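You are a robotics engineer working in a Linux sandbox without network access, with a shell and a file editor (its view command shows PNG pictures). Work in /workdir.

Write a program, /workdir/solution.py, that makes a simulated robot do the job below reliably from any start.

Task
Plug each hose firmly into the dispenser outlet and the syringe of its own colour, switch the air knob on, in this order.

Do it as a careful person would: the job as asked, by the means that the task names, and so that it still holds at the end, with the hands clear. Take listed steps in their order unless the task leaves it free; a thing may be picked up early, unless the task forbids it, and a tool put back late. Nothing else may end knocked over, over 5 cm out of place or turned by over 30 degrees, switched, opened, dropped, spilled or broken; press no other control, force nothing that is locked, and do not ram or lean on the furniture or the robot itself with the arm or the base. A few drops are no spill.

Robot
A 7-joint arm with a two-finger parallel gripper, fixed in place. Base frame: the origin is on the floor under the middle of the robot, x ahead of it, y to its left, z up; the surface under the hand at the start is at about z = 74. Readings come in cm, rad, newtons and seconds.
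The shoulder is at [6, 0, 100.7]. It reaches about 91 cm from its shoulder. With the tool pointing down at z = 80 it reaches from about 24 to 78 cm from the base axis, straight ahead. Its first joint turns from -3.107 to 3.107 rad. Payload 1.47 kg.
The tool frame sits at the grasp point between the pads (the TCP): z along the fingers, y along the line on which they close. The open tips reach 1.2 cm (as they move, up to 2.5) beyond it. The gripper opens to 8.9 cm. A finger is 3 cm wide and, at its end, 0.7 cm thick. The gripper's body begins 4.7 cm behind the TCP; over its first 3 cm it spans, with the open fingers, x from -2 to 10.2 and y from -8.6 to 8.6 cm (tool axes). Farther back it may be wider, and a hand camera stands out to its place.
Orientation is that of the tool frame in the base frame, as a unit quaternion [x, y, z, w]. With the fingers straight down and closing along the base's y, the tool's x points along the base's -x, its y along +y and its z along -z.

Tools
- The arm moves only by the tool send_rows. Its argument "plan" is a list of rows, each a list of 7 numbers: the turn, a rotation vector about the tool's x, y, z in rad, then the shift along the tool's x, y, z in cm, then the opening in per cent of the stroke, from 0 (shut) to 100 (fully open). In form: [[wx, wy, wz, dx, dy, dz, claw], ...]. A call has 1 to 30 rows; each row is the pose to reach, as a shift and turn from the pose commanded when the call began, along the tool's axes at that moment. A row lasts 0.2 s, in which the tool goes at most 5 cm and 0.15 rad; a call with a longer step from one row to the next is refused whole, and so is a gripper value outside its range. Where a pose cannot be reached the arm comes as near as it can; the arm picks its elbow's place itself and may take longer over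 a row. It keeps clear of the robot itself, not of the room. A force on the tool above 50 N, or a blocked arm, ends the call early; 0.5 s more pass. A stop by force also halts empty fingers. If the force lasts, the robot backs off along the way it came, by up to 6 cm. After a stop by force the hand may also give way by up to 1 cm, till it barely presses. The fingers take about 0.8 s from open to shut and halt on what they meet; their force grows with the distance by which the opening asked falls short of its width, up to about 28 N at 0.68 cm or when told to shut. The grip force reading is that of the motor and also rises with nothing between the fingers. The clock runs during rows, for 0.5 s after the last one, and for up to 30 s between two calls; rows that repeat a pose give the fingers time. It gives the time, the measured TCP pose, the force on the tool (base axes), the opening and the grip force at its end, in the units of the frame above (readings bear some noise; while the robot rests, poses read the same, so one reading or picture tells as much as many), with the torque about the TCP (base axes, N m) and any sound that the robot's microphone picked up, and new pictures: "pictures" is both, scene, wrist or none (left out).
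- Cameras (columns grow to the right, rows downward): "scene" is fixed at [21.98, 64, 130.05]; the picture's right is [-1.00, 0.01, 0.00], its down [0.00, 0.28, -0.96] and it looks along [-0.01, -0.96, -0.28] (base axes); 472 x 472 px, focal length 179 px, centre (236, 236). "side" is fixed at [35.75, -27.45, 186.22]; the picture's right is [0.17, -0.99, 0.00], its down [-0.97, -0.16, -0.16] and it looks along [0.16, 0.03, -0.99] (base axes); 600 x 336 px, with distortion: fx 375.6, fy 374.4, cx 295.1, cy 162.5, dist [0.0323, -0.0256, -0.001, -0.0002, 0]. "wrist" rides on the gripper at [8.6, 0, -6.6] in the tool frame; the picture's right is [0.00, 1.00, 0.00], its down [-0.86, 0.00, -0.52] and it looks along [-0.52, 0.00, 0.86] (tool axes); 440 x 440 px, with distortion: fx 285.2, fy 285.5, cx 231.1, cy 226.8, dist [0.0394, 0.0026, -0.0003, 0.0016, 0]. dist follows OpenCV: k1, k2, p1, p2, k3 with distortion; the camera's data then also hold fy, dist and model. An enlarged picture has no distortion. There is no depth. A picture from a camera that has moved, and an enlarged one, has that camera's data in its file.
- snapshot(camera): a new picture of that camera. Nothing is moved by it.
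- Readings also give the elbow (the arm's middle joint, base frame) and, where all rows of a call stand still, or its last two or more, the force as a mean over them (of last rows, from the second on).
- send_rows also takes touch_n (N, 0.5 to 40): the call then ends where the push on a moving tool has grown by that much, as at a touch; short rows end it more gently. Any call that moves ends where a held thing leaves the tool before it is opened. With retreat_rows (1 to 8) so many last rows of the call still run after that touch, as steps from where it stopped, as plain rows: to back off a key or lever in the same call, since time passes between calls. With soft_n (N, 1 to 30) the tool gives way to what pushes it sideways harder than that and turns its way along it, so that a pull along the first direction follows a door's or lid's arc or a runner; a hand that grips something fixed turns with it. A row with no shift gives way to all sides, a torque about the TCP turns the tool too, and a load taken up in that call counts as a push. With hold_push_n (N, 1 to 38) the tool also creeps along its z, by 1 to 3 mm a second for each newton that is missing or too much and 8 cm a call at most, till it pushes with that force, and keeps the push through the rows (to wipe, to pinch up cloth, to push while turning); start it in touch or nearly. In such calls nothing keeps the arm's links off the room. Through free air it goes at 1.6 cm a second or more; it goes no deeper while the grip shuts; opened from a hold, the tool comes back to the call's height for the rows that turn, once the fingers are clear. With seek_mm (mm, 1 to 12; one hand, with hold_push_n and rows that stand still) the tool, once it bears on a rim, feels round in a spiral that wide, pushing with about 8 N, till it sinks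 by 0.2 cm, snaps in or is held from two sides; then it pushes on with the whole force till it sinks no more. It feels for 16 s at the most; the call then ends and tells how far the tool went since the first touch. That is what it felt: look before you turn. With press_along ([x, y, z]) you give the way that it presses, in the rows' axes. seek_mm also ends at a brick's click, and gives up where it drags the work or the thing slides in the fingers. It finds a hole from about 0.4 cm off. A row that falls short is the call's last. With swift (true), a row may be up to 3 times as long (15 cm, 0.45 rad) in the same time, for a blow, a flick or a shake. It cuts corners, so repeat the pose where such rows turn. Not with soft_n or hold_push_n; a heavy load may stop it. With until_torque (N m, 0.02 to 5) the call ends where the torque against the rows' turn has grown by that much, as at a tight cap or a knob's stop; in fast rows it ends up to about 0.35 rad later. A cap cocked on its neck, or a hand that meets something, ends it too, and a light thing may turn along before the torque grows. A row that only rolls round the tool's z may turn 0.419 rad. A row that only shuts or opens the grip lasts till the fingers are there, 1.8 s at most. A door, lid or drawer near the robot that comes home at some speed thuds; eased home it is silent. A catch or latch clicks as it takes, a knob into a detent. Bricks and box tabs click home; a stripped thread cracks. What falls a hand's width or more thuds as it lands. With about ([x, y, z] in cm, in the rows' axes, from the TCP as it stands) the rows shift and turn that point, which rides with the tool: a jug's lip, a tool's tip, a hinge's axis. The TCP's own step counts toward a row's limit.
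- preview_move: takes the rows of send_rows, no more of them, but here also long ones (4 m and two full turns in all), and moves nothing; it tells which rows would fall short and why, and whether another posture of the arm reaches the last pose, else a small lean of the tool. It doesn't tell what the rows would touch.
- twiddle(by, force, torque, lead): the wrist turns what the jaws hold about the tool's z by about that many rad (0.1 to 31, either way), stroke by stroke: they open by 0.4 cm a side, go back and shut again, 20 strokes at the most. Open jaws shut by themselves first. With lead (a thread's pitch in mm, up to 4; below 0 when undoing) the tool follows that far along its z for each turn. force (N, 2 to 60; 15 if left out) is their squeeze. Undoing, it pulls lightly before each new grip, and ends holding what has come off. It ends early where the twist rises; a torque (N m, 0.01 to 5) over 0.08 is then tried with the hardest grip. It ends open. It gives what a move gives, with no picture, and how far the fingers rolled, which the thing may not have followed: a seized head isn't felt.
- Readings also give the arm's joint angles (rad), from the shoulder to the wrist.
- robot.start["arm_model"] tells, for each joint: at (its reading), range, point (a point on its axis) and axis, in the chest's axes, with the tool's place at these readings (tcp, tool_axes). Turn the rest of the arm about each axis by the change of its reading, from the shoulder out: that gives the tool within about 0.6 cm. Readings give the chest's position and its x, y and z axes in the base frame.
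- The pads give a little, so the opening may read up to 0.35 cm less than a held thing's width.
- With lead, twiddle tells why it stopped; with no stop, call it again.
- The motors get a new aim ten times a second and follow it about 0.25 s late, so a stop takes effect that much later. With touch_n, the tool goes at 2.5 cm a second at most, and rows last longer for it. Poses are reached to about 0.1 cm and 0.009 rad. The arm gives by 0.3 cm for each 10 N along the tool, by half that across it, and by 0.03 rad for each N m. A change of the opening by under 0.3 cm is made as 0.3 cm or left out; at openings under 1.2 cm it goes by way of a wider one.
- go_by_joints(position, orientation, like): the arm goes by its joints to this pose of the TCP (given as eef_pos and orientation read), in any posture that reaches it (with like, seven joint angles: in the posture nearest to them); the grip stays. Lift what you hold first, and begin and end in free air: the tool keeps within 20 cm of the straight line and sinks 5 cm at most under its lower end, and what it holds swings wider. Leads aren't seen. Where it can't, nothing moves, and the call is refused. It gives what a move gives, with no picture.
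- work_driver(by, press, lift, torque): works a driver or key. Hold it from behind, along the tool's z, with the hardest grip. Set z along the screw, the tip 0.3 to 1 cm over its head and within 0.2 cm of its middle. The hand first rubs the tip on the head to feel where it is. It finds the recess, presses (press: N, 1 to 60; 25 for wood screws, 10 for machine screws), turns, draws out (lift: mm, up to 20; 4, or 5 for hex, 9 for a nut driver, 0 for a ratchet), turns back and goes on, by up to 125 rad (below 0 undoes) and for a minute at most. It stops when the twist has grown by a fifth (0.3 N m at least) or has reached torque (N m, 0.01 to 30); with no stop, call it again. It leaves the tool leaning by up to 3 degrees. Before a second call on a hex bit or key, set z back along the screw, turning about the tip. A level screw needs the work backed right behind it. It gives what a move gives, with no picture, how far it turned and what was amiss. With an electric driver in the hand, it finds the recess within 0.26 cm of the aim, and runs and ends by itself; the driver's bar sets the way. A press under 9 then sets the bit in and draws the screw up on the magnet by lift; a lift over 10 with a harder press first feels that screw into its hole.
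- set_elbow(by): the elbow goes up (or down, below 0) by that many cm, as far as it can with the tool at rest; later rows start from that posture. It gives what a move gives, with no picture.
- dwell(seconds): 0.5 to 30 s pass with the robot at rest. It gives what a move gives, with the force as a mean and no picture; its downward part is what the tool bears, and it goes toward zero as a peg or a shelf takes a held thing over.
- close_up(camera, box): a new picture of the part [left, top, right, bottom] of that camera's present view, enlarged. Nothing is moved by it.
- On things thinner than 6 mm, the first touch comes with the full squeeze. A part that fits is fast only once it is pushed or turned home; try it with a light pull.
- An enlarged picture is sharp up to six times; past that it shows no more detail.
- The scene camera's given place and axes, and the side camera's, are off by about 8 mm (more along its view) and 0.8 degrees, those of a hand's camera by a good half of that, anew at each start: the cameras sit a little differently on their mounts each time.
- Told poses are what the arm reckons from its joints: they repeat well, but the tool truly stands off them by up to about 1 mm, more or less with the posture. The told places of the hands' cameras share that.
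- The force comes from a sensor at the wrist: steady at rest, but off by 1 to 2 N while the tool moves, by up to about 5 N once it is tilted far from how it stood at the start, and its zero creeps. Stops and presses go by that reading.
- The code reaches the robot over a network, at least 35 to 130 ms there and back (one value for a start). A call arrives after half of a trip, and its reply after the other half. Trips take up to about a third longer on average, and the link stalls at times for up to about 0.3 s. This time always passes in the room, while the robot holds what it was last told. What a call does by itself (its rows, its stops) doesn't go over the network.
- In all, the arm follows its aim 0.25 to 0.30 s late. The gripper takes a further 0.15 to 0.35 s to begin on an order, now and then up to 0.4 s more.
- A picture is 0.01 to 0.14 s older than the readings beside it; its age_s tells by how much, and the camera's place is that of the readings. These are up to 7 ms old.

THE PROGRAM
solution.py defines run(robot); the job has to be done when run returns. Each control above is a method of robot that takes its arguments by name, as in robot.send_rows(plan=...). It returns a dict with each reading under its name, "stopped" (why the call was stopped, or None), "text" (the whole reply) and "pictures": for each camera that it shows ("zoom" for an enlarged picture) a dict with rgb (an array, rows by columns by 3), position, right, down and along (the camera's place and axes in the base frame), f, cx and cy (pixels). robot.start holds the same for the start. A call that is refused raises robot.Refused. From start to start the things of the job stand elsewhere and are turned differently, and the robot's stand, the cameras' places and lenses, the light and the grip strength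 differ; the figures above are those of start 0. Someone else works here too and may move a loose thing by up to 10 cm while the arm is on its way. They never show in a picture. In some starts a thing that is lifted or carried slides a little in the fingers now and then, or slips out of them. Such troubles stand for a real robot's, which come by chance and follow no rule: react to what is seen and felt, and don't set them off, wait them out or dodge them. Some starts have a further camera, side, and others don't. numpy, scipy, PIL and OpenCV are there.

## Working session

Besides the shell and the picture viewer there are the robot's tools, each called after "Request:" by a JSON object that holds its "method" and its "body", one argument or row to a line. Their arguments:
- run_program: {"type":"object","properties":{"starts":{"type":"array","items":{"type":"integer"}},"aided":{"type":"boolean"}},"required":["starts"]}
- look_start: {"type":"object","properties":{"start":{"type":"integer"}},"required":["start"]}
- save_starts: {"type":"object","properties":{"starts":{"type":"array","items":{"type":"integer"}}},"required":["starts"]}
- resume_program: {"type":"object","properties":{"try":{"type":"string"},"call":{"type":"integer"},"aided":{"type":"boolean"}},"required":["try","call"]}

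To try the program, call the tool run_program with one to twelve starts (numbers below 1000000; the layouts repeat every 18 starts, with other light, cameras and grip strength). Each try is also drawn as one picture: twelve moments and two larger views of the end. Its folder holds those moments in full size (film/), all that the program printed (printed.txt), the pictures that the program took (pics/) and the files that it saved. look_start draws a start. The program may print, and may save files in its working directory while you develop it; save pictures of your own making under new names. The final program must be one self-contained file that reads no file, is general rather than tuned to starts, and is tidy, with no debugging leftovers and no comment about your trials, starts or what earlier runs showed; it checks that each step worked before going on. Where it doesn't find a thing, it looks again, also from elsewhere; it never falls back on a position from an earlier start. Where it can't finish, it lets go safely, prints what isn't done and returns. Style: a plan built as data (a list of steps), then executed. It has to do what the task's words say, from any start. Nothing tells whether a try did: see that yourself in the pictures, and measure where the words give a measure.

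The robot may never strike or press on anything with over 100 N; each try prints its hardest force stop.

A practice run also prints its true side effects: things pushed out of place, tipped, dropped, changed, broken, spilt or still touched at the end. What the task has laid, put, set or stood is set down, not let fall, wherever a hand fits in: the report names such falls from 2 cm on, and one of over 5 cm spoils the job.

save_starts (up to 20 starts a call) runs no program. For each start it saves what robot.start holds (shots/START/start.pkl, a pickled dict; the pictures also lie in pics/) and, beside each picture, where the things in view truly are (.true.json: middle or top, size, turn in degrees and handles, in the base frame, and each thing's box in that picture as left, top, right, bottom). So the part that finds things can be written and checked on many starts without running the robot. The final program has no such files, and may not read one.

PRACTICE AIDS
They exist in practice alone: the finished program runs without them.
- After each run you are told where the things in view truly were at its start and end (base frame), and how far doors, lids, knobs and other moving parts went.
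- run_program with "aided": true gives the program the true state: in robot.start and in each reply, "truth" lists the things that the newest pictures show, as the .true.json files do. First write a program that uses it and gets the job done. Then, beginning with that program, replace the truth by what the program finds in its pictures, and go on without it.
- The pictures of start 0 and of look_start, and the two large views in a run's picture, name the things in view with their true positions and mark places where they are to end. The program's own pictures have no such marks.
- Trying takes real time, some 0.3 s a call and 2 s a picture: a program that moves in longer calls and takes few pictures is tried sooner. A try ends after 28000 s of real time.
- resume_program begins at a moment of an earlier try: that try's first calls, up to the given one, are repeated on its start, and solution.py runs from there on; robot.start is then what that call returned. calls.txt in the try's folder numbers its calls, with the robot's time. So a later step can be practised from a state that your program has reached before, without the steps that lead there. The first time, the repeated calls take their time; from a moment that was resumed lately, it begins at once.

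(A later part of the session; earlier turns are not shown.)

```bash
        entry = next(self.exits(goal, width), None)
        if entry is None:
            raise Mishap('there is no free way to that place')
        leave = next(self.exits(arm.pose, width), arm.pose + 6 * UP)
        if np.linalg.norm(leave.p - arm.pose.p) > 1.5:
            arm.move(leave, pace=4.0)
        posture = self.chain.posture(entry)
        if not self.swings_clear(arm.joints, posture, width):
            note('   via hub')  # DEV
            arm.swing(self.hub(), self.chain.posture(self.hub()))
        arm.swing(entry, posture)
        if np.linalg.norm(goal.p - entry.p) > 0.1:
            arm.move(goal, pace=4.0)
E
cat > d_job.py <<'E'


# ---------------------------------------------------------------------------- the job

class Job:
    """The steps of the work. Each raises Failed unless it has seen or felt that it worked."""

    # Hand heading, hand pitch and distance of the views that measure the holes.
    OUTLET_VIEWS = [(140, -10, 30), (-140, -10, 30), (-170, -35, 23), (110, -5, 24), (-110, -5, 24)]
    SYRINGE_VIEWS = [(-170, -25, 20), (-90, 30, 24), (0, 31, 22), (0, 5, 30), (130, 0, 24)]
    # Camera places over the bench (x, y from the end's usual area, height) and hand pitches for finding plugs.
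    SEARCH_VIEWS = [(-15, 0, 42, 31), (-6, -9, 38, 31), (-9, 14, 42, 31), (-22, 0, 36, 50), (-15, 0, 55, 31), (2, -5, 40, 15)]
    # Aims across a socket, tried in turn while the pin lands on the rim.
    AIMS = [(0, 0), (0, 0), (0, 0.25), (0, -0.25), (0.25, 0), (-0.25, 0), (0, 0.45), (0, -0.45)]

    def __init__(self, robot):
        self.arm = Arm(robot)
        self.eye = Eye(self.arm)
        self.bench = self.pilot = None
        self.held = None        # the pose of the plug in the fingers, in the tool frame
        self.taken_at = None    # where the hand took it

    # -- finding the station

    def overview(self, bearing):
        arm = self.arm
        spot = arm.chain.shoulder * [1, 1, 0] + 52 * towards(bearing) + TABLE * UP
        pose = self.eye.aimed(spot, 55, attitude(bearing, 40 * DEG))
        posture = arm.chain.posture(pose)
        if posture is None:
            raise Failed('the arm cannot look over the bench')
        arm.swing(pose, posture)
        return self.eye.look()

    def find_station(self):
        """Look round for the dispenser's knob and the three syringes."""
        arm, views = self.arm, []
        arm.move(arm.pose + max(0.0, TABLE + 44 - arm.pose.p[2]) * UP)
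        bearing = arm.chain.bearing(arm.pose.p)
        for turn in (0, 35, -35, 70, -60):
            views.append(self.overview(bearing + turn * DEG))
            self.eye.balance(views[-1])
            knobs = find_knobs(views[-1])
            if knobs:
                bearing = arm.chain.bearing(views[-1].on_level(knobs[0][0], TABLE + 11))
                break
        views = views[-1:]
        for turn in (-12, -30, 6, 24, -45):
            views.append(self.overview(bearing + turn * DEG))
            if len(views) == 2:
                self.eye.balance(views[-1])
            knobs = triangulate([(view, knob) for view in views for knob, _ in find_knobs(view)])
            holes = {colour: [hole for hole in self.holes_in(views, colour) if knobs and hole[2] > knobs[0][2] - 2]
                     for colour in COLOURS}
            syringes = row_of_three(holes)
            note('station', turn, knobs[:1], syringes)  # DEV
            if syringes:
                self.bench = Bench(knobs[0], syringes, arm.chain.shoulder)
                self.pilot = Pilot(arm, self.bench)
                return
        raise Failed('the dispenser and the syringes were not found')

    @staticmethod
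    def holes_in(views, colour):
        return triangulate([(view, pixel) for view in views for pixel in find_holes(view, colour)[:6]])

    def view_from(self, points, heading, pitch, distance, margin=3.0):
        """A picture of points from that side, or None where the arm cannot get there."""
        pose = self.eye.aimed(np.reshape(points, (-1, 3)).mean(0), distance, self.bench.attitude(heading * DEG, pitch * DEG), above=0.15)
        if not self.pilot.admits(pose, self.arm.width, 2.0) or next(self.pilot.exits(pose, self.arm.width), None) is None:
            note('   no view', heading, pitch, distance)  # DEV
            return None
        self.pilot.go(pose)
        return self.eye.look(points, margin)

    def measure_holes(self):
        """Find the outlets, then fit the six holes and the camera's mount to views from all sides."""
        bench, views = self.bench, []
        panel = bench.frame([[bench.front, y, TABLE + 4.5] for y in (-10, 6)])
        for place in self.OUTLET_VIEWS:
            views += filter(None, [self.view_from(panel, *place)])
        outlets = row_of_three({colour: [hole for hole in self.holes_in(views, colour)
                                         if hole[2] < bench.knob[2] and np.linalg.norm(hole - bench.knob) < 20]
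                                for colour in COLOURS})
        if outlets is None:
            raise Failed('the outlets were not found')
        bench.sockets += [Socket('outlet', colour, hole) for colour, hole in outlets.items()]
        for place in self.SYRINGE_VIEWS:
            views += filter(None, [self.view_from([socket.hole for socket in bench.of('syringe')], *place)])
        found = {(view, colour): find_holes(view, colour) for view in views for colour in COLOURS}
        holes = np.array([socket.hole for socket in bench.sockets])
        for tolerance in (2.0, 0.15):
            sightings = []
            for view, (index, socket) in itertools.product(views, enumerate(bench.sockets)):
                facing = unit(holes[index] - view.camera.p) @ bench.way_in(socket)
                near = [pixel for pixel in found[view, socket.colour]
                        if np.linalg.norm(pixel - view.project(holes[index])) < tolerance * view.scale(holes[index])]
                sightings += [(view, index, pixel) for pixel in near[:1] if facing > 0.3]
            counts = np.bincount([index for _, index, _ in sightings], minlength=len(holes))
            if counts.min() < 2:
                raise Failed('not every hole could be measured')
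            self.eye.mount, holes, misses = adjust(sightings, holes)
            note('adjust', counts, self.eye.mount[:3], self.eye.mount[3:] / DEG, 'miss', np.round([np.median(misses), misses.max()], 3))  # DEV
        for socket, hole in zip(bench.sockets, holes):
            socket.hole = hole
        bench.settle()
        self.measure_knob()
        note('holes', bench.heading / DEG, bench.knob, '\n', bench.frame.local(holes).T)  # DEV
        pickle.dump((self.eye.mount, self.eye.gain, bench.knob, [(s.kind, s.colour, s.hole) for s in bench.sockets]), open('cal.pkl', 'wb'))  # DEV

    def measure_knob(self):
        """Place the knob's top exactly, from two sides."""
        sightings = []
        for place in ((0, 18, 22), (0, 44, 22), (50, 20, 24), (-50, 20, 24)):
            view = self.view_from(self.bench.knob, *place, margin=5.0)
            sightings += [(view, knob) for knob, _ in find_knobs(view)[:1]] if view else []
            found = triangulate(sightings)
            if found:
                self.bench.knob = found[0]
                self.bench.settle()
                return
        raise Failed('the knob could not be measured')

    # -- finding and freeing plugs

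    def look_down(self, x, y, height, pitch=31):
        """A picture of the table from that place over the bench, or None where the arm cannot get there."""
        for back in (0, 5, 10):
            axes = self.bench.attitude(0, (pitch + back) * DEG)
            pose = Pose(self.bench.frame([x - back, y, TABLE + height]) - axes @ self.eye.seat.p, axes)
            if self.pilot.admits(pose, STROKE, 2.0):
                self.pilot.go(pose)
                self.arm.open_to(STROKE)
                return self.bench.hide(self.eye.look())
        return None

    def locate(self, socket):
        """The loose plug that belongs into socket, and the view that shows it."""
        bench, partner = self.bench, self.bench.partner(socket)
        own, other = [np.mean([bench.frame.local(s.hole)[1] for s in bench.of(kind)]) for kind in (socket.kind, partner.kind)]
        side, spare = np.sign(own - other), None
        for x, y, height, pitch in self.SEARCH_VIEWS:
            view = self.look_down(x, own + 8 * side - y * side, height, pitch)
            plugs = find_plugs(view, socket.colour) if view else []
            plugs.sort(key=lambda plug: -side * bench.frame.local(plug.p)[1])
            if plugs:
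                spare = plugs[0], view
                if partner.plugged or len(plugs) > 1 or side * (bench.frame.local(plugs[0].p)[1] - (own + other) / 2) > 0:
                    return spare
        if spare is None:
            raise Failed(f'no loose {socket.colour} plug is to be seen')
        return spare

    def can_take(self, grip, view):
        pose = grip.pose()
        return (grip.unobstructed(view) and self.pilot.admits(pose, grip.opening, 0.25)
                and self.pilot.passable([pose, pose + 3 * UP, self.hover(pose)], grip.opening, 0.5))

    @staticmethod
    def hover(pose):
        return pose + 11 * unit(0.3 * UP - pose.R[:, 2])

    def in_front(self, plug):
        """Whether the plug lies where its hose cannot run behind the syringes."""
        local, columns = self.bench.frame.local(plug.p), np.array(self.bench.columns)
        return local[0] < self.bench.front - 3.5 or local[1] > columns[:, 1, 1].max() + 6

    def free(self, socket):
        """See to it that the plug for socket lies ready to be taken, and give its pose."""
        for _ in range(6):
            plug, view = self.locate(socket)
            ready = self.in_front(plug) and self.can_take(plug_grip(plug, STYLES[socket.kind]), view)
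            note(self.arm.clock, 'free', socket.kind, socket.colour, self.bench.frame.local(plug.p), round((heading_of(plug.R[:, 0]) - self.bench.heading) / DEG), ready, plug_grip(plug, STYLES[socket.kind]).unobstructed(view))  # DEV
            if ready:
                return plug
            try:
                self.shift_plug(socket, plug, view)
            except Mishap as mishap:
                note('   mishap', mishap)  # DEV
                self.let_go()
        raise Failed(f'the {socket.colour} plug could not be laid free')

    def shift_plug(self, socket, plug, view):
        """Draw a plug that lies awkwardly onto open table, by its body or by its hose."""
        bench, partner = self.bench, self.bench.partner(socket)
        hose = [(point, heading) for point, heading in find_hose(view, socket.colour)
                if not (partner.plugged and np.linalg.norm(point - partner.hole) < 13)]
        for grip in spare_grips(plug, hose):
            if self.can_take(grip, view):
                for end in self.resting_places(socket, plug, grip, view):
                    start = grip.pose()
                    under = max(0.0, bench.frame.local(grip.spot)[0] - bench.front + 6)
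                    route = [start, start + 0.7 * UP, start + 0.7 * UP - under * bench.frame.R[:, 0], end + 2.5 * UP]
                    if self.pilot.passable(route, grip.opening, 0.5) and self.pilot.admits(end, grip.opening, 0.5):
                        note('   shift', bench.frame.local(grip.spot), round((grip.heading - bench.heading) / DEG), round(grip.pitch / DEG), grip.thickness, bench.frame.local(end.p) - bench.frame.local(start.p))  # DEV
                        self.pilot.go(self.hover(start))
                        self.take(grip)
                        self.arm.move(*route[1:], pace=1.0, touch_n=9)
                        self.arm.slide(end + 0.1 * UP, pace=0.5, touch_n=3)
                        return self.let_go()
        raise Failed(f'the {socket.colour} hose cannot be reached')

    def resting_places(self, socket, plug, grip, view):
        """Where the hand may end when it shifts a plug with that grip, the best place first."""
        bench, style, partner = self.bench, STYLES[socket.kind], self.bench.partner(socket)
        start, spot = grip.pose(), bench.frame.local(grip.spot)
        by_hose, places = grip.thickness < 1, []
        reach = np.linalg.norm(grip.spot - plug.p)
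        if reach > 7:
            away = bench.frame.R.T @ unit(grip.spot - plug.p)
            return [start + bench.frame.R @ [bench.front - depth - spot[0], pull * away[1], 0] for depth in (19, 15) for pull in (3, 0)]
        turn = 0.0 if by_hose else np.clip(wrap(bench.heading + style.rest_heading - heading_of(plug.R[:, 0])), -1.0, 1.0)
        for x, y in itertools.product(bench.front - np.arange(7, 20, 1.5), np.arange(-7.5, 8, 1.5)):
            shift = bench.frame.R @ [x - spot[0], y, 0]
            motion = Pose(grip.spot + shift, spin(turn * UP)) * Pose(-grip.spot, np.eye(3))
            laid = motion * plug
            taut = partner.plugged and np.linalg.norm(laid.p - partner.hole) > max(42, np.linalg.norm(plug.p - partner.hole))
            if np.linalg.norm(shift) > 2.5 and not taut and bench.frame.local(laid.p)[0] < bench.front - 6.5:
                patch = laid([[a, b, -0.5] for a in np.arange(-3, 3.1, 0.25) for b in np.arange(-3.2, 3.3, 0.25)])
                others = np.any([view.mask(colour) for colour in COLOURS if colour != socket.colour], axis=0)
                crowding = view.sample(others, patch, outside=1).mean()
                trailing = max(0.0, shift @ plug.R[:, 0]) if by_hose else 0.0
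                places.append((300 * crowding + 0.3 * np.linalg.norm(shift) + trailing, motion * start))
        return [end for _, end in sorted(places, key=lambda pair: pair[0])][:12]

    # -- taking and leaving

    def take(self, grip):
        """From the hover over a grip: come down, shut the fingers and check what they hold."""
        arm, pose = self.arm, grip.pose()
        arm.open_to(grip.opening)
        arm.move(pose + 3 * UP)
        arm.slide(pose - (grip.thickness < 1) * 0.15 * UP, pace=0.45, touch_n=3)
        note('   down', arm.pose.p - pose.p, arm.force)  # DEV
        if arm.pose.p[2] > pose.p[2] + 0.3:
            raise Mishap('the fingers came down on something')
        if arm.stopped:
            arm.nudge(0.04 * UP)
        arm.open_to(0)
        self.taken_at = arm.pose
        note('   width', arm.width)  # DEV
        if not grip.thickness - 0.35 < arm.width < grip.thickness + 0.45:
            raise Mishap('the fingers did not get a clean hold')

    def let_go(self):
        """Open the fingers and lift them clear."""
        self.held = self.taken_at = None
        self.arm.open_to(3.2)
        self.arm.slide(self.arm.pose + 3 * UP, pace=1.0)

    def pick(self, socket):
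        """Take the plug for socket off the table."""
        plug = self.free(socket)
        style = STYLES[socket.kind]
        self.pilot.go(self.hover(plug_grip(plug, style).pose()))
        view = self.bench.hide(self.eye.look(plug.p, margin=6.0))
        near = [pose for pose in find_plugs(view, socket.colour) if np.linalg.norm(pose.p - plug.p) < 2.5]
        if not near:
            raise Mishap('the plug is no longer where it was')
        note('   relook', near[0].p - plug.p, near[0].R[:, 0] @ plug.R[:, 0], [(t['centre'], t['yaw']) for t in self.eye.truth or [] if t['name'] == socket.colour + ' hose plug'], near[0].p, heading_of(near[0].R[:, 0]) / DEG - 90)  # DEV
        plug = near[0]
        grip = plug_grip(plug, style)
        if not self.can_take(replace(grip, opening=grip.opening - 0.3), view):
            raise Mishap('the plug no longer lies free')
        self.take(grip)
        seen = self.arm.pose.inverse() * lying(plug.p, grip.heading)
        self.held = Pose(seen.p * [1, 0, 1], aligning(seen.R[:, 0], unit(seen.R[:, 0] * [1, 0, 1])) @ seen.R)
        self.inspect(socket.colour)  # DEV

    def put_back(self):
        """Lay a held plug down where it was taken, or free the empty hand."""
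        arm = self.arm
        try:
            if self.held is not None and arm.width > 0.2:
                self.carry(self.taken_at + 3 * UP)
                arm.slide(self.taken_at, pace=0.5, touch_n=3)
        except Mishap as mishap:
            note('   put back:', mishap)  # DEV
        self.let_go()

    def carry(self, goal):
        """Bring the held plug to goal, by a way in front of the dispenser and the rack."""
        arm, bench = self.arm, self.bench
        start = arm.pose + max(0.0, TABLE + 5.5 - arm.pose.p[2]) * UP
        low, high = sorted([start, goal], key=lambda pose: pose.p[2])
        for back, rise, share in itertools.product((6, 10), (3, 7), (None, 0.5, 0.15)):
            before = high + bench.frame.R @ [-back, 0, rise if high.p[2] < TABLE + 12 else rise - 3]
            route = [before]
            if share is not None:
                middle = arm.chain.line(low, before, 100, 0.1)
                middle = middle[int(share * len(middle))]
                route.insert(0, Pose(np.r_[before.p[:2], (low.p[2] + before.p[2]) / 2] - 3 * bench.frame.R[:, 0], middle.R))
            route = [start, *(route if low is start else route[::-1]), goal]
            if self.pilot.passable(route, arm.width, 1.2, self.held):
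                note('   carry', back, rise, share)  # DEV
                arm.move(*route, pace=2.0, turn=0.08)
                return
        raise Mishap('there is no free way for the plug')

    def inspect(self, colour):
        """Measure how the plug sits in the fingers now."""
        arm = self.arm
        if arm.width < 1.3:
            raise Mishap('the plug has slipped out')
        guess = arm.pose * self.held
        view = self.eye.look(guess(np.vstack([PLUG_BODY, PLUG_PIN])), margin=0.9)
        fingers = (view.image.max(2) < 0.55 * np.median(view.image.max(2)[:len(view.image) // 4])) & ~view.mask(colour)
        unknown = ndimage.binary_dilation(fingers, iterations=3)
        rolls = (0.0,) if arm.width > 1.64 else (0.5, 0.25, -0.25)
        pose, overlap = max((fit_plug(view, colour, guess * Pose(np.zeros(3), spin([roll, 0, 0])),
                                      np.array([0.4, 0.08, 0.15, 0.2, 0.07, 0.04]), unknown) for roll in rolls), key=lambda fit: fit[1])
        change = guess.inverse() * pose  # DEV
        note('   inspect', change.p, spin_of(change.R) / DEG, round(overlap, 3), arm.width, 'tip', change([TIP, 0, 0]) - [TIP, 0, 0])  # DEV
        pickle.dump((view.image.astype(np.float16), view.focal, view.centre, view.camera.p, view.camera.R, guess.p, guess.R, pose.p, pose.R, colour, arm.width, arm.pose.p, arm.pose.R), open(f'hand_{int(arm.clock):04d}.pkl', 'wb'))  # DEV
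        if overlap < 0.88:
            raise Mishap('the plug does not sit as it should')
        return arm.pose.inverse() * pose

    # -- plugging in

    def lined_up(self, socket, held, gap, aim=(0, 0)):
        """The hand's pose that has the pin in line with socket, that far before it."""
        style, way = STYLES[socket.kind], self.bench.way_in(socket)
        axes = self.bench.attitude(style.heading, style.pitch)
        axes = aligning(axes @ held.R[:, 0], way) @ axes
        target = socket.hole - gap * way + self.bench.seated(socket).R @ [0, *aim]
        return Pose(target - axes @ held([TIP, 0, 0]), axes)

    def bear(self, way, force, tip, axes, zero):
        """One step towards pushing tip with that force along way, with none across it and the hand at axes."""
        arm = self.arm
        lacking, lever = -force * way - (arm.force - zero), arm.pose.R @ tip
        give = -arm.chain.compliance(arm.joints) @ np.r_[lacking, np.cross(lever / 100, lacking)]
        righting = 0.6 * spin_of(axes @ arm.pose.R.T)
        arm.nudge(100 * give[:3] - np.cross(righting, lever), give[3:] + righting)
        note('     ', force, self.bench.frame.R.T @ (arm.force - zero), self.bench.frame.R.T @ (arm.pose(tip) - self.dbg), arm.width)  # DEV
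        return arm.pose(tip)

    def push(self, way, tip, forces, travel, entering):
        """Feel forward, then push harder step by step.

        Gives 'home' once the plug has snapped in and holds a light pull, 'rim' where the pin finds no
        hole and 'stiff' where the fingers slip or the forces run out. It ends with no load on the hand.
        """
        arm, outcome = self.arm, 'stiff'
        arm.nudge()
        zero, axes, aimed = arm.force, arm.pose.R, arm.pose(tip)
        arm.sounds = ''
        for _ in range(7):
            if (zero - arm.force) @ way > 1.8:
                break
            arm.nudge(0.17 * way)
        else:
            return 'rim'
        touch = arm.pose(tip)
        note('      touch', self.bench.frame.R.T @ (arm.force - zero), self.bench.frame.R.T @ (touch - self.dbg))  # DEV
        for force in forces:
            point = self.bear(way, force, tip, axes, zero)
            depth, astray = (point - touch) @ way, np.linalg.norm(np.cross(point - aimed, way))
            if 'snap' in arm.sounds:
                outcome = 'home'
            elif entering and (force == 14 and depth < 0.08 or force <= 14 and astray > 0.45):
                outcome = 'rim'
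            if outcome != 'stiff' or depth > travel or astray > 0.6:
                break
        if outcome == 'home':
            self.bear(way, force - 3, tip, axes, zero)
        point = self.bear(way, 3, tip, axes, zero)
        if outcome == 'home' and (point - self.bear(way, -5, tip, axes, zero)) @ way > 0.2:
            outcome = 'stiff'
        self.bear(way, 0, tip, axes, zero)
        return outcome

    def insert(self, socket):
        """Push the held plug into socket and let go of it."""
        arm, way = self.arm, self.bench.way_in(socket)
        self.dbg = socket.hole  # DEV
        self.carry(self.lined_up(socket, self.held, 2.5))
        for aim in self.AIMS:
            held = self.inspect(socket.colour)
            pose = self.lined_up(socket, held, 0.3, aim)
            if not self.pilot.admits(pose + 0.8 * way, arm.width, 0.0) or held.R[:, 0] @ self.held.R[:, 0] < np.cos(25 * DEG):
                raise Mishap('the plug has shifted too far in the fingers')
            arm.move(pose - 0.8 * way, pose, pace=0.8, turn=0.05)
            arm.nudge(pose.p - arm.pose.p)
            tip = held([TIP, 0, 0])
            outcome = self.push(way, tip, (5, 10, 14, 18, 22, 25, 28, 31, 34, 36), 0.85, entering=True)
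            note(arm.clock, 'insert', socket.kind, socket.colour, aim, outcome)  # DEV
            if outcome != 'rim':
                break
            arm.move(arm.pose - 2.5 * way, pace=0.5)
            self.held = held
        else:
            raise Mishap('the pin does not find the hole')
        axis = socket.hole + np.cross(way, np.cross(arm.pose(tip) - socket.hole, way))
        self.held = self.taken_at = None
        arm.open_to(3.2)
        if outcome == 'stiff':
            self.push_from_behind(socket, axis)
        socket.plugged = True
        self.withdraw()

    def push_from_behind(self, socket, hole):
        """With the open fingers beside a plug that is part way in: take its ferrule and push on its shoulder."""
        arm, style, way = self.arm, STYLES[socket.kind], self.bench.way_in(socket)
        axes = self.bench.attitude(style.heading, style.shoulder_pitch)
        corner = np.array([PAD, 0, reach_of_fingers(0.8)])
        pose = Pose(hole - (BODY + 0.65) * way - axes @ corner, axes)
        arm.move(arm.pose - 1.5 * way, pose, pace=0.8, turn=0.06)
        arm.nudge(pose.p - arm.pose.p)
        arm.open_to(0)
        note('   ferrule', arm.width)  # DEV
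        outcome = 'rim'
        if 0.35 < arm.width < 1.2:
            outcome = self.push(way, arm.pose.local(hole), (8, 15, 22, 28, 32, 36, 39, 42, 44), 1.0, entering=False)
        note(arm.clock, 'behind', socket.kind, socket.colour, outcome)  # DEV
        arm.open_to(3.2)

    def withdraw(self):
        """Back the open fingers away from a plug."""
        arm = self.arm
        arm.slide(arm.pose - 4 * arm.pose.R[:, 2], arm.pose + 10 * unit(0.4 * UP - arm.pose.R[:, 2]), pace=1.5)

    def gap_at(self, socket):
        """How far the plug in socket stands off its face, or None where no plug is seen there."""
        bench, seated = self.bench, self.bench.seated(socket)
        places = {'outlet': ((0, 31, 24), (30, 38, 24), (-30, 38, 24)),
                  'syringe': ((-170, -38, 20), (-150, -38, 20), (-178, -30, 24))}
        gaps = []
        for place in places[socket.kind]:
            view = self.view_from(seated.p, *place)
            if view:
                view.hidden |= view.outline(seated(corners((0.7, -2.4, -2.2), (4.0, 2.4, 2.2))))
                pose, overlap = max((fit_plug(view, socket.colour, seated.varied(np.array([-0.15, 0, 0, roll, 0, 0])),
                                              np.array([0.4, 0.08, 0.08, 0.3, 0.04, 0.04])) for roll in (0, 0.5)), key=lambda fit: fit[1])
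                note('   gap', socket.kind, socket.colour, seated.local(pose.p), round(overlap, 2))  # DEV
                pickle.dump((view.image.astype(np.float16), view.focal, view.centre, view.camera.p, view.camera.R, seated.p, seated.R, pose.p, pose.R, socket.colour, 0), open(f'gap_{int(self.arm.clock):04d}.pkl', 'wb'))  # DEV
                if overlap > 0.7:
                    gaps.append(-seated.local(pose.p)[0])
                    if gaps[-1] < 0.2:
                        break
        return min(gaps, default=None)

    def plug_in(self, socket):
        """Bring a plug of its colour home in socket."""
        for _ in range(6):
            try:
                self.pick(socket)
                self.insert(socket)
                return
            except Mishap as mishap:
                note(self.arm.clock, 'MISHAP', mishap)  # DEV
                self.put_back()
        raise Failed('the plug would not go in')

    def check_plugs(self):
        for socket in self.bench.sockets:
            self.gap_at(socket)

    # -- the air

    def pointer(self):
        """The heading of the white mark on the knob."""
        knob = self.bench.knob
        for place in ((0, 31, 22), (30, 31, 26), (-30, 25, 26)):
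            view = self.view_from(knob, *place)
            if view:
                angles = np.arange(0, 360, 2) * DEG
                spokes = np.array([[knob + radius * towards(angle) for radius in np.arange(0.5, 1.25, 0.1)] for angle in angles])
                light = view.sample(view.image.min(2), spokes).reshape(len(angles), -1).mean(1)
                mark = np.maximum(light - (light.max() + np.median(light)) / 2, 0)
                if light.max() > 1.6 * np.median(light):
                    return heading_of([mark @ np.cos(angles), mark @ np.sin(angles)])
        raise Failed('the mark on the knob is not to be seen')

    def switch_on(self):
        """Turn the knob a quarter turn clockwise, from OFF to ON."""
        arm, bench = self.arm, self.bench
        if not all(socket.plugged for socket in bench.sockets):
            raise Failed('the air stays off while a hose is loose')
        off = self.pointer()
        left = 90 * DEG
        for _ in range(4):
            pose = Pose(bench.knob + (reach_of_fingers(3.0) - 1.3) * UP, bench.attitude(left / 2, 0))
            self.pilot.go(pose + 5 * UP)
            arm.open_to(5.0)
            arm.move(pose, pace=0.5, touch_n=4)
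            arm.open_to(0)
            note('   knob width', arm.width, arm.force)  # DEV
            arm.slide(Pose(arm.pose.p, spin(-(left + 4 * DEG) * UP) @ arm.pose.R), turn=0.06, until_torque=0.6)
            note('   turned', arm.reply['ft_torque'], arm.force, arm.stopped)  # DEV
            arm.open_to(5.0)
            arm.move(arm.pose + 5 * UP, pace=1.5)
            left = 90 * DEG - wrap(off - self.pointer())
            note('   left', left / DEG, (off - bench.heading) / DEG)  # DEV
            if left < 4 * DEG:
                return
        raise Failed('the knob does not reach ON')

    def stand_clear(self):
        self.pilot.go(self.pilot.hub() + 8 * UP)


def run(robot):
    job = Job(robot)
    job.find_station()
    job.measure_holes()
    order = lambda kind, sign: sorted(job.bench.of(kind), key=lambda s: sign * job.bench.frame.local(s.hole)[1])
    for socket in order('syringe', -1):
        job.free(socket)
    for socket in order('outlet', 1) + order('syringe', -1):
        job.plug_in(socket)
    job.check_plugs()
    job.switch_on()
    job.stand_clear()
E
cd ..; cat > build.py <<'E'
import sys,re
s=''.join(open(f'src/{n}.py').read() for n in ('a_base','b_vision','c_bench','d_job'))
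if len(sys.argv)>1 and sys.argv[1]=='final':
    s=''.join(l for l in s.splitlines(True) if not l.rstrip().endswith('# DEV'))
    s=s.replace('except Mishap as mishap:','except Mishap:')
elif len(sys.argv)>1: s+=open(sys.argv[1]).read()
compile(s,'solution.py','exec'); open('solution.py','w').write(s)
E
sed -i 's/    def __add__(self, shift):/    def __sub__(self, shift):\n        return Pose(self.p - shift, self.R)\n\n    def __add__(self, shift):/' src/a_base.py
python build.py; wc -l solution.py; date
```

```text
0 knobs [(array([ 0.2, -0.3, 85.2]), 9.9)]
   red [(array([-15.9, -27.6,  74.7]), -86), (array([-19.7,  21.8,  74.8]), 94)] 55
   yellow [(array([-24.3,  17.8,  74.7]), 90), (array([-25.7, -31.6,  74.7]), -91)] 53
   green [(array([ -8.5, -49.1,  74.8]), -82), (array([-15.5,   0.2,  74.8]), 97)] 56
0.36423635482788086
1 knobs [(array([-0.4, -0.1, 85.2]), 9.0)]
    blob red [59.88 28.38 74.93] 135 overlap 0.59 [0.98 0.  ]
    blob red [29.99 52.21 74.76] 141 overlap 0.89 [0.43 0.  ]
   red [(array([-6.5,  6.8, 74.8]), 96)] 44
    blob yellow [66.17 22.17 74.95] 139 overlap 0.58 [0.79 0.  ]
    blob yellow [61.   23.7  74.72] -105 overlap 0.57 [0. 0.]
    blob yellow [15.34 52.05 74.74] 133 overlap 0.94 [0.24 0.  ]
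    blob yellow [48.89 16.22 74.74] -47 overlap 0.93 [0.25 0.  ]
   yellow [(array([-17. ,  17. ,  74.7]), 88), (array([-18.6, -32. ,  74.7]), -92)] 16
    blob green [53.97 34.39 74.94] 141 overlap 0.6 [0.74 0.  ]
    blob green [17.68 43.93 74.76] 134 overlap 0.93 [0.46 0.  ]
    blob green [51.19  7.89 74.77] -47 overlap 0.94 [0.43 0.  ]
   green [(array([-21.1,   9.7,  74.8]), 89), (array([-22.9, -39.5,  74.8]), -92)] 59
0.33661341667175293
2 knobs [(array([ 0.2, -0.6, 85.2]), 9.2)]
   red [(array([-12. , -31.3,  74.7]), -73), (array([-22.1,  14.6,  74.7]), 100)] 18
   yellow [(array([-23.6, -36.7,  74.7]), -88)] 4
   green [(array([-7.9,  3.7, 74.7]), 76), (array([-18.9, -43.9,  74.8]), -106)] 24
0.3034336566925049
7 knobs [(array([ 1.4, -0.1, 85.2]), 10.3)]
   red [(array([-5.8,  7.2, 74.8]), -259)] 23
   yellow [(array([-22.3,  11.5,  74.8]), -264), (array([-22.8, -38. ,  74.8]), -91)] 51
   green [(array([ -2.9, -50.3,  74.8]), -84), (array([-7.7, -0.5, 74.8]), -265)] 56
0.3716740608215332
15 knobs [(array([-0.3, -1.2, 85.2]), 9.5)]
   red [(array([ -8.2, -49.4,  74.8]), -85), (array([-13.4,  -0.6,  74.8]), 91)] 59
   yellow [(array([-26.7,   8.4,  74.7]), 91), (array([-26.7, -41.3,  74.8]), -91)] 52
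   green [(array([-5.8,  5.4, 74.8]), 81), (array([-19.3, -41. ,  74.8]), -98)] 59
0.35960912704467773
17 knobs [(array([ 0.3,  0.3, 85.2]), 9.5)]
   red [(array([ -9.9, -35.8,  74.8]), -86), (array([-13.1,  13.7,  74.8]), 93)] 54
   yellow [(array([-20.8,  21.9,  74.8]), 86), (array([-26.6, -27.6,  74.7]), -97)] 61
   green [(array([ -5.5, -41.6,  74.8]), -86), (array([-8.2,  8.1, 74.8]), 92)] 63
0.3308234214782715
[ 0.37 -0.4   0.17] [-0.54 -1.58  0.86] 0.9904738641914997 0.31434035301208496
[-0.17 -0.42  1.9 ] [-12.98  12.09  10.34] 0.9752232142857142 0.34048938751220703
[-0.21 -0.41  1.98] [-11.82  10.59   8.59] 0.9805549238116897 0.4128880500793457
[ 0.53 -0.21  0.1 ] [24.17  5.9   8.73] 0.9872369010300045 0.1273343563079834
1314 solution.py
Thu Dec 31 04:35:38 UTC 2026
```

Request:
{"method": "run_program", "body": {
  "starts": [0],
  "aided": true
}}

```text
start 0: the program crashed; ended at 529 s after 338 calls; force stops 0; side effects: none; picture: runs/013_start0/film.png
truly, at the start (base frame, cm): yellow hose middle [44.5, -17.7, 74.3]; yellow hose plug middle [45.4, 6.5, 74.7], turned -2.0 degrees; yellow hose plug middle [43.7, -41.9, 74.7], turned 178.0 degrees; green hose middle [57.1, -34.7, 74.3]; green hose plug middle [53.9, -10.6, 74.7], turned 8.0 degrees; green hose plug middle [60.4, -58.6, 74.7], turned -172.0 degrees; red hose middle [51.7, -13.8, 74.3]; red hose plug middle [50.0, 10.3, 74.7], turned 4.0 degrees; red hose plug middle [53.3, -38.0, 74.7], turned -176.0 degrees; air knob middle [69.6, -11.1, 84.2], turned to 0.0 degrees (shut 0.0, open 90.0); green bangle middle [47.0, 20.4, 74.4], turned 143.0 degrees; wide blue bangle middle [55.7, 20.4, 74.7], turned 124.0 degrees
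truly, at the end (base frame, cm): yellow hose middle [45.8, -22.5, 75.2]; yellow hose plug middle [63.7, -13.5, 78.5], turned -89.0 degrees; yellow hose plug middle [43.4, -42.4, 74.7], turned -155.0 degrees; green hose middle [58.6, -27.3, 81.4]; green hose plug middle [63.3, -19.2, 78.4], turned -89.0 degrees; green hose plug middle [65.0, -32.1, 89.8], turned 42.0 degrees; red hose middle [59.8, -23.4, 83.3]; red hose plug middle [63.7, -7.7, 78.5], turned -90.0 degrees; red hose plug middle [65.0, -38.5, 89.7], turned 40.0 degrees; air knob middle [69.6, -11.1, 84.2], turned to 0.0 degrees (shut 0.0, open 90.0)
truly, parts that move: air knob turns from 0 (shut) to 90 (open) degrees: 0 at the start, 0 to 0 on the way, 0 at the end
Traceback (most recent call last):
  File "solution.py", line 1311, in run
    job.plug_in(socket)
    ~~~~~~~~~~~^^^^^^^^
  File "solution.py", line 1253, in plug_in
    raise Failed('the plug would not go in')
<run_path>.Failed: the plug would not go in
```

```bash
cd /workdir; cat runs/013_start0/log.txt | cut -c1-200 | head -120
```

```text
station -12 [array([ 69.87, -11.45,  84.77])] None
station -30 [array([ 69.87, -11.45,  84.77])] {'red': array([ 65.07, -38.84,  88.98]), 'yellow': array([ 65.14, -45.37,  88.98]), 'green': array([ 65.  , -32.31,  89.  ])}
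   no view 0 5 30
   no view 130 0 24
adjust [3 3 3 3 3 3] [-0.27  0.27  0.4 ] [-0.03 -0.28  0.56] miss [0.01 0.04]
adjust [3 3 3 3 3 3] [-0.27  0.27  0.4 ] [-0.03 -0.28  0.56] miss [0.01 0.04]
holes -0.17561224987550292 [ 69.6  -11.02  84.65] 
 [[ -4.52  -4.52  -4.52  -4.62  -4.62  -4.62]
 [-27.42 -33.94 -20.89   3.41  -2.4   -8.22]
 [ 88.49  88.47  88.51  78.6   78.59  78.57]]
    blob green [ 60.31 -58.66  74.77] -82 overlap 0.93 [0.52 0.  ]
56.4 free syringe green [ -9.14 -47.66  74.77] -82 False True
   shift [ -9.17 -47.46  74.77] -82 25 1.732 [-2.47 -1.5   0.  ]
   down [ 0.   -0.01  0.01] [-0.5  0.3 -0.3]
   width 1.67
    blob green [ 57.76 -60.02  74.77] -90 overlap 0.88 [0.53 0.  ]
82.0 free syringe green [-11.69 -49.04  74.77] -90 False True
   shift [-11.69 -48.84  74.77] -90 25 1.732 [-2.91 -0.    0.  ]
   via hub
   down [ 0.11 -0.03 -0.01] [-0.9  0.4  0.6]
   width 1.67
    blob green [ 54.82 -59.98  74.79] -91 overlap 0.99 [0.52 0.  ]
111.6 free syringe green [-14.64 -49.    74.79] -91 True True
    blob red [ 53.32 -37.84  74.75] -87 overlap 0.93 [0.42 0.  ]
112.6 free syringe red [-16.2  -26.87  74.75] -86 True True
    blob yellow [ 43.69 -41.74  74.74] -92 overlap 0.92 [0.4 0. ]
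113.5 free syringe yellow [-25.82 -30.8   74.74] -92 True True
    blob green [ 53.93 -10.95  74.77] 95 overlap 0.95 [0.51 0.  ]
116.2 free outlet green [-15.67   0.03  74.77] 95 True True
    blob green [ 54.   -11.02  74.73] 95 overlap 0.97 [0.38 0.  ]
   relook [ 0.07 -0.07 -0.03] 0.9955806606277566 [([54.0, -11.0, 74.7], 5.0), ([54.9, -60.0, 74.7], 179.0)] [ 54.   -11.02  74.73] 4.87289180302254
   down [0.02 0.01 0.  ] [-0.5 -0.1  0.3]
   width 1.73
   inspect [ 0.22 -0.01  0.65] [-0.52  4.18  0.37] 0.992 1.73 tip [ 0.22 -0.    0.48]
   carry 6 3 None
   inspect [-0.09 -0.01  0.16] [-1.29  0.38  2.58] 0.965 1.73 tip [-0.09  0.09  0.14]
      touch [-4.42  1.15  2.19] [ 0.15 -0.04 -0.02]
      5 [-3.95 -0.11  0.16] [ 0.15 -0.04 -0.01] 1.57
      10 [-8.59 -0.07 -1.59] [ 0.27 -0.01  0.01] 1.57
      14 [-12.42  -0.94  -0.26] [ 0.31 -0.02  0.  ] 1.57
      18 [-15.28  -0.16  -1.25] [ 0.36 -0.03  0.02] 1.57
      22 [-20.2   -0.13  -1.44] [ 0.42 -0.01  0.02] 1.57
      25 [-24.22  -0.02  -0.12] [ 0.44 -0.01  0.03] 1.57
      28 [-25.81   0.2   -0.84] [ 0.46 -0.01  0.03] 1.57
      31 [-30.78  -0.54  -0.05] [ 0.51 -0.01  0.04] 1.57
      34 [-31.82  -0.34  -0.65] [0.59 0.   0.08] 1.57
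      36 [-32.74  -1.34  -1.88] [ 0.71 -0.    0.11] 1.51
      3 [-8.86  1.74  3.88] [ 0.71 -0.01  0.11] 1.51
      0 [-1.72  0.29  1.6 ] [ 0.71 -0.01  0.12] 1.51
157.1 insert outlet green (0, 0) stiff
   ferrule 0.35
163.3 behind outlet green rim
    blob yellow [45.39  6.69 74.72] 87 overlap 0.91 [0.42 0.  ]
171.3 free outlet yellow [-24.27  17.64  74.72] 87 True True
    blob yellow [45.44  6.49 74.68] 88 overlap 0.97 [0.37 0.  ]
   relook [ 0.05 -0.2  -0.04] 0.9784382258286597 [([45.4, 6.5, 74.7], -2.0), ([43.7, -41.9, 74.7], 178.0)] [45.44  6.49 74.68] -2.4431447178069874
   down [-0.03  0.01 -0.06] [-0.4 -0.1  0.1]
   width 1.67
   inspect [-0.02  0.01  0.15] [0.54 0.81 0.36] 0.997 1.67 tip [-0.02  0.02  0.12]
   carry 6 3 None
   inspect [-0.14 -0.03 -0.01] [-1.82 -0.7   1.22] 0.975 1.73 tip [-0.14  0.02  0.02]
      touch [-2.26  0.19  1.77] [ 0.01 -0.04 -0.04]
      5 [-4.13  0.36 -0.21] [ 0.05 -0.04 -0.03] 1.73
      10 [-7.27 -0.67 -1.57] [ 0.16 -0.04 -0.04] 1.67
      14 [-11.2    0.04  -0.83] [ 0.22 -0.03 -0.01] 1.67
      18 [-14.47  -0.85  -1.75] [ 0.32 -0.02 -0.04] 1.67
      22 [-19.71  -0.26  -2.08] [ 0.41 -0.03 -0.02] 1.67
      25 [-22.84   0.06  -0.81] [ 0.46 -0.03 -0.02] 1.67
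   ! 203.3 None ['heard: snap']
      28 [-22.54  -0.72  -2.46] [ 0.88 -0.03 -0.01] 1.67
      25 [-20.32  -1.06  -2.61] [ 0.88 -0.04 -0.02] 1.67
      3 [-6.97  0.56  1.36] [ 0.88 -0.03 -0.02] 1.67
      -5 [5.76 0.6  1.66] [ 0.88 -0.03 -0.03] 1.67
      0 [ 1.37 -0.01 -1.36] [ 0.87 -0.03 -0.02] 1.67
208.6 insert outlet yellow (0, 0) home
    blob red [49.94 10.46 74.74] 94 overlap 0.93 [0.49 0.  ]
216.8 free outlet red [-19.73  21.42  74.74] 94 True True
    blob red [49.96 10.31 74.73] 94 overlap 0.97 [0.38 0.  ]
   relook [ 0.02 -0.15 -0.01] 0.9979805287321477 [([50.0, 10.3, 74.7], 4.0), ([53.2, -38.1, 74.7], -163.0)] [49.96 10.31 74.73] 3.6452820575816958
   down [-0.01  0.04  0.07] [-0.4  0.  -0.2]
   width 1.67
   inspect [ 0.1  -0.01  0.43] [ 1.36  2.34 -0.39] 0.994 1.67 tip [ 0.1  -0.02  0.34]
   carry 6 3 None
   inspect [-0.09 -0.03  0.17] [-1.95  0.52  2.41] 0.966 1.73 tip [-0.09  0.07  0.15]
      touch [-1.9   0.14  0.98] [-0.   -0.01  0.05]
      5 [-4.09  0.29 -0.66] [ 0.05 -0.01  0.05] 1.73
      10 [-7.4  -0.37 -0.55] [ 0.18 -0.    0.07] 1.73
      14 [-11.14  -0.22  -1.09] [0.33 0.   0.06] 1.73
      18 [-15.38  -0.13  -2.01] [0.37 0.   0.07] 1.73
      22 [-19.6   -0.12  -0.93] [ 0.44 -0.02  0.04] 1.67
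      25 [-22.79  -0.41  -1.09] [ 0.48 -0.    0.04] 1.67
   ! 249.2 None ['heard: snap']
      28 [-18.28  -0.28  -3.86] [0.89 0.01 0.11] 1.67
      25 [-24.74  -0.36  -1.07] [0.89 0.   0.1 ] 1.67
      3 [-5.85 -0.65  1.98] [ 0.89 -0.    0.1 ] 1.73
      -5 [3.71 0.71 0.78] [ 0.89 -0.01  0.11] 1.73
      0 [ 2.51 -0.12 -0.43] [ 0.89 -0.01  0.09] 1.73
254.2 insert outlet red (0, 0) home
    blob green [ 54.81 -59.95  74.8 ] -93 overlap 0.9 [0.55 0.  ]
263.0 free syringe green [-14.64 -48.97  74.8 ] -93 True True
   via hub
    blob green [ 54.88 -59.9   74.81] -93 overlap 0.98 [0.38 0.  ]
   relook [0.07 0.05 0.01] 0.997690093814247 [([63.3, -19.2, 78.4], -88.0), ([54.9, -60.0, 74.7], 177.0)] [ 54.88 -59.9   74.81] -183.10334696094117
   down [0.06 0.02 0.03] [-0.7  0.1 -0.5]
   width 1.67
   inspect [-0.33 -0.12  1.3 ] [-2.35  0.35  0.82] 0.949 1.67 tip [-0.33 -0.08  1.28]
   carry 6 3 0.5
   inspect [-0.   -0.11  0.19] [-1.72 -1.11  4.68] 0.914 1.67 tip [-0.01  0.08  0.23]
      touch [-0.55  0.26  2.74] [ 0.09 -0.06 -0.01]
      5 [-0.6  -0.29  4.21] [ 0.02 -0.09 -0.1 ] 1.73
      10 [ 1.33 -0.38  8.21] [-0.   -0.09 -0.24] 1.73
      14 [-0.63  0.27 13.18] [-0.01 -0.1  -0.36] 1.73
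      18 [ 0.13 -0.42 17.11] [-0.   -0.1  -0.41] 1.73
      22 [ 0.4  -0.51 20.58] [-0.   -0.1  -0.49] 1.67
      25 [ 0.82 -0.21 24.32] [-0.01 -0.11 -0.54] 1.67
   ! 299.8 None ['heard: snap']
      28 [ 3.02 -1.61 23.35] [-0.09 -0.13 -0.91] 1.67
      25 [ 0.82 -0.04 24.83] [-0.08 -0.12 -0.91] 1.67
      3 [-0.86  0.9   3.98] [-0.09 -0.13 -0.91] 1.67
      -5 [-2.79  1.11 -6.84] [-0.09 -0.11 -0.88] 1.67
```

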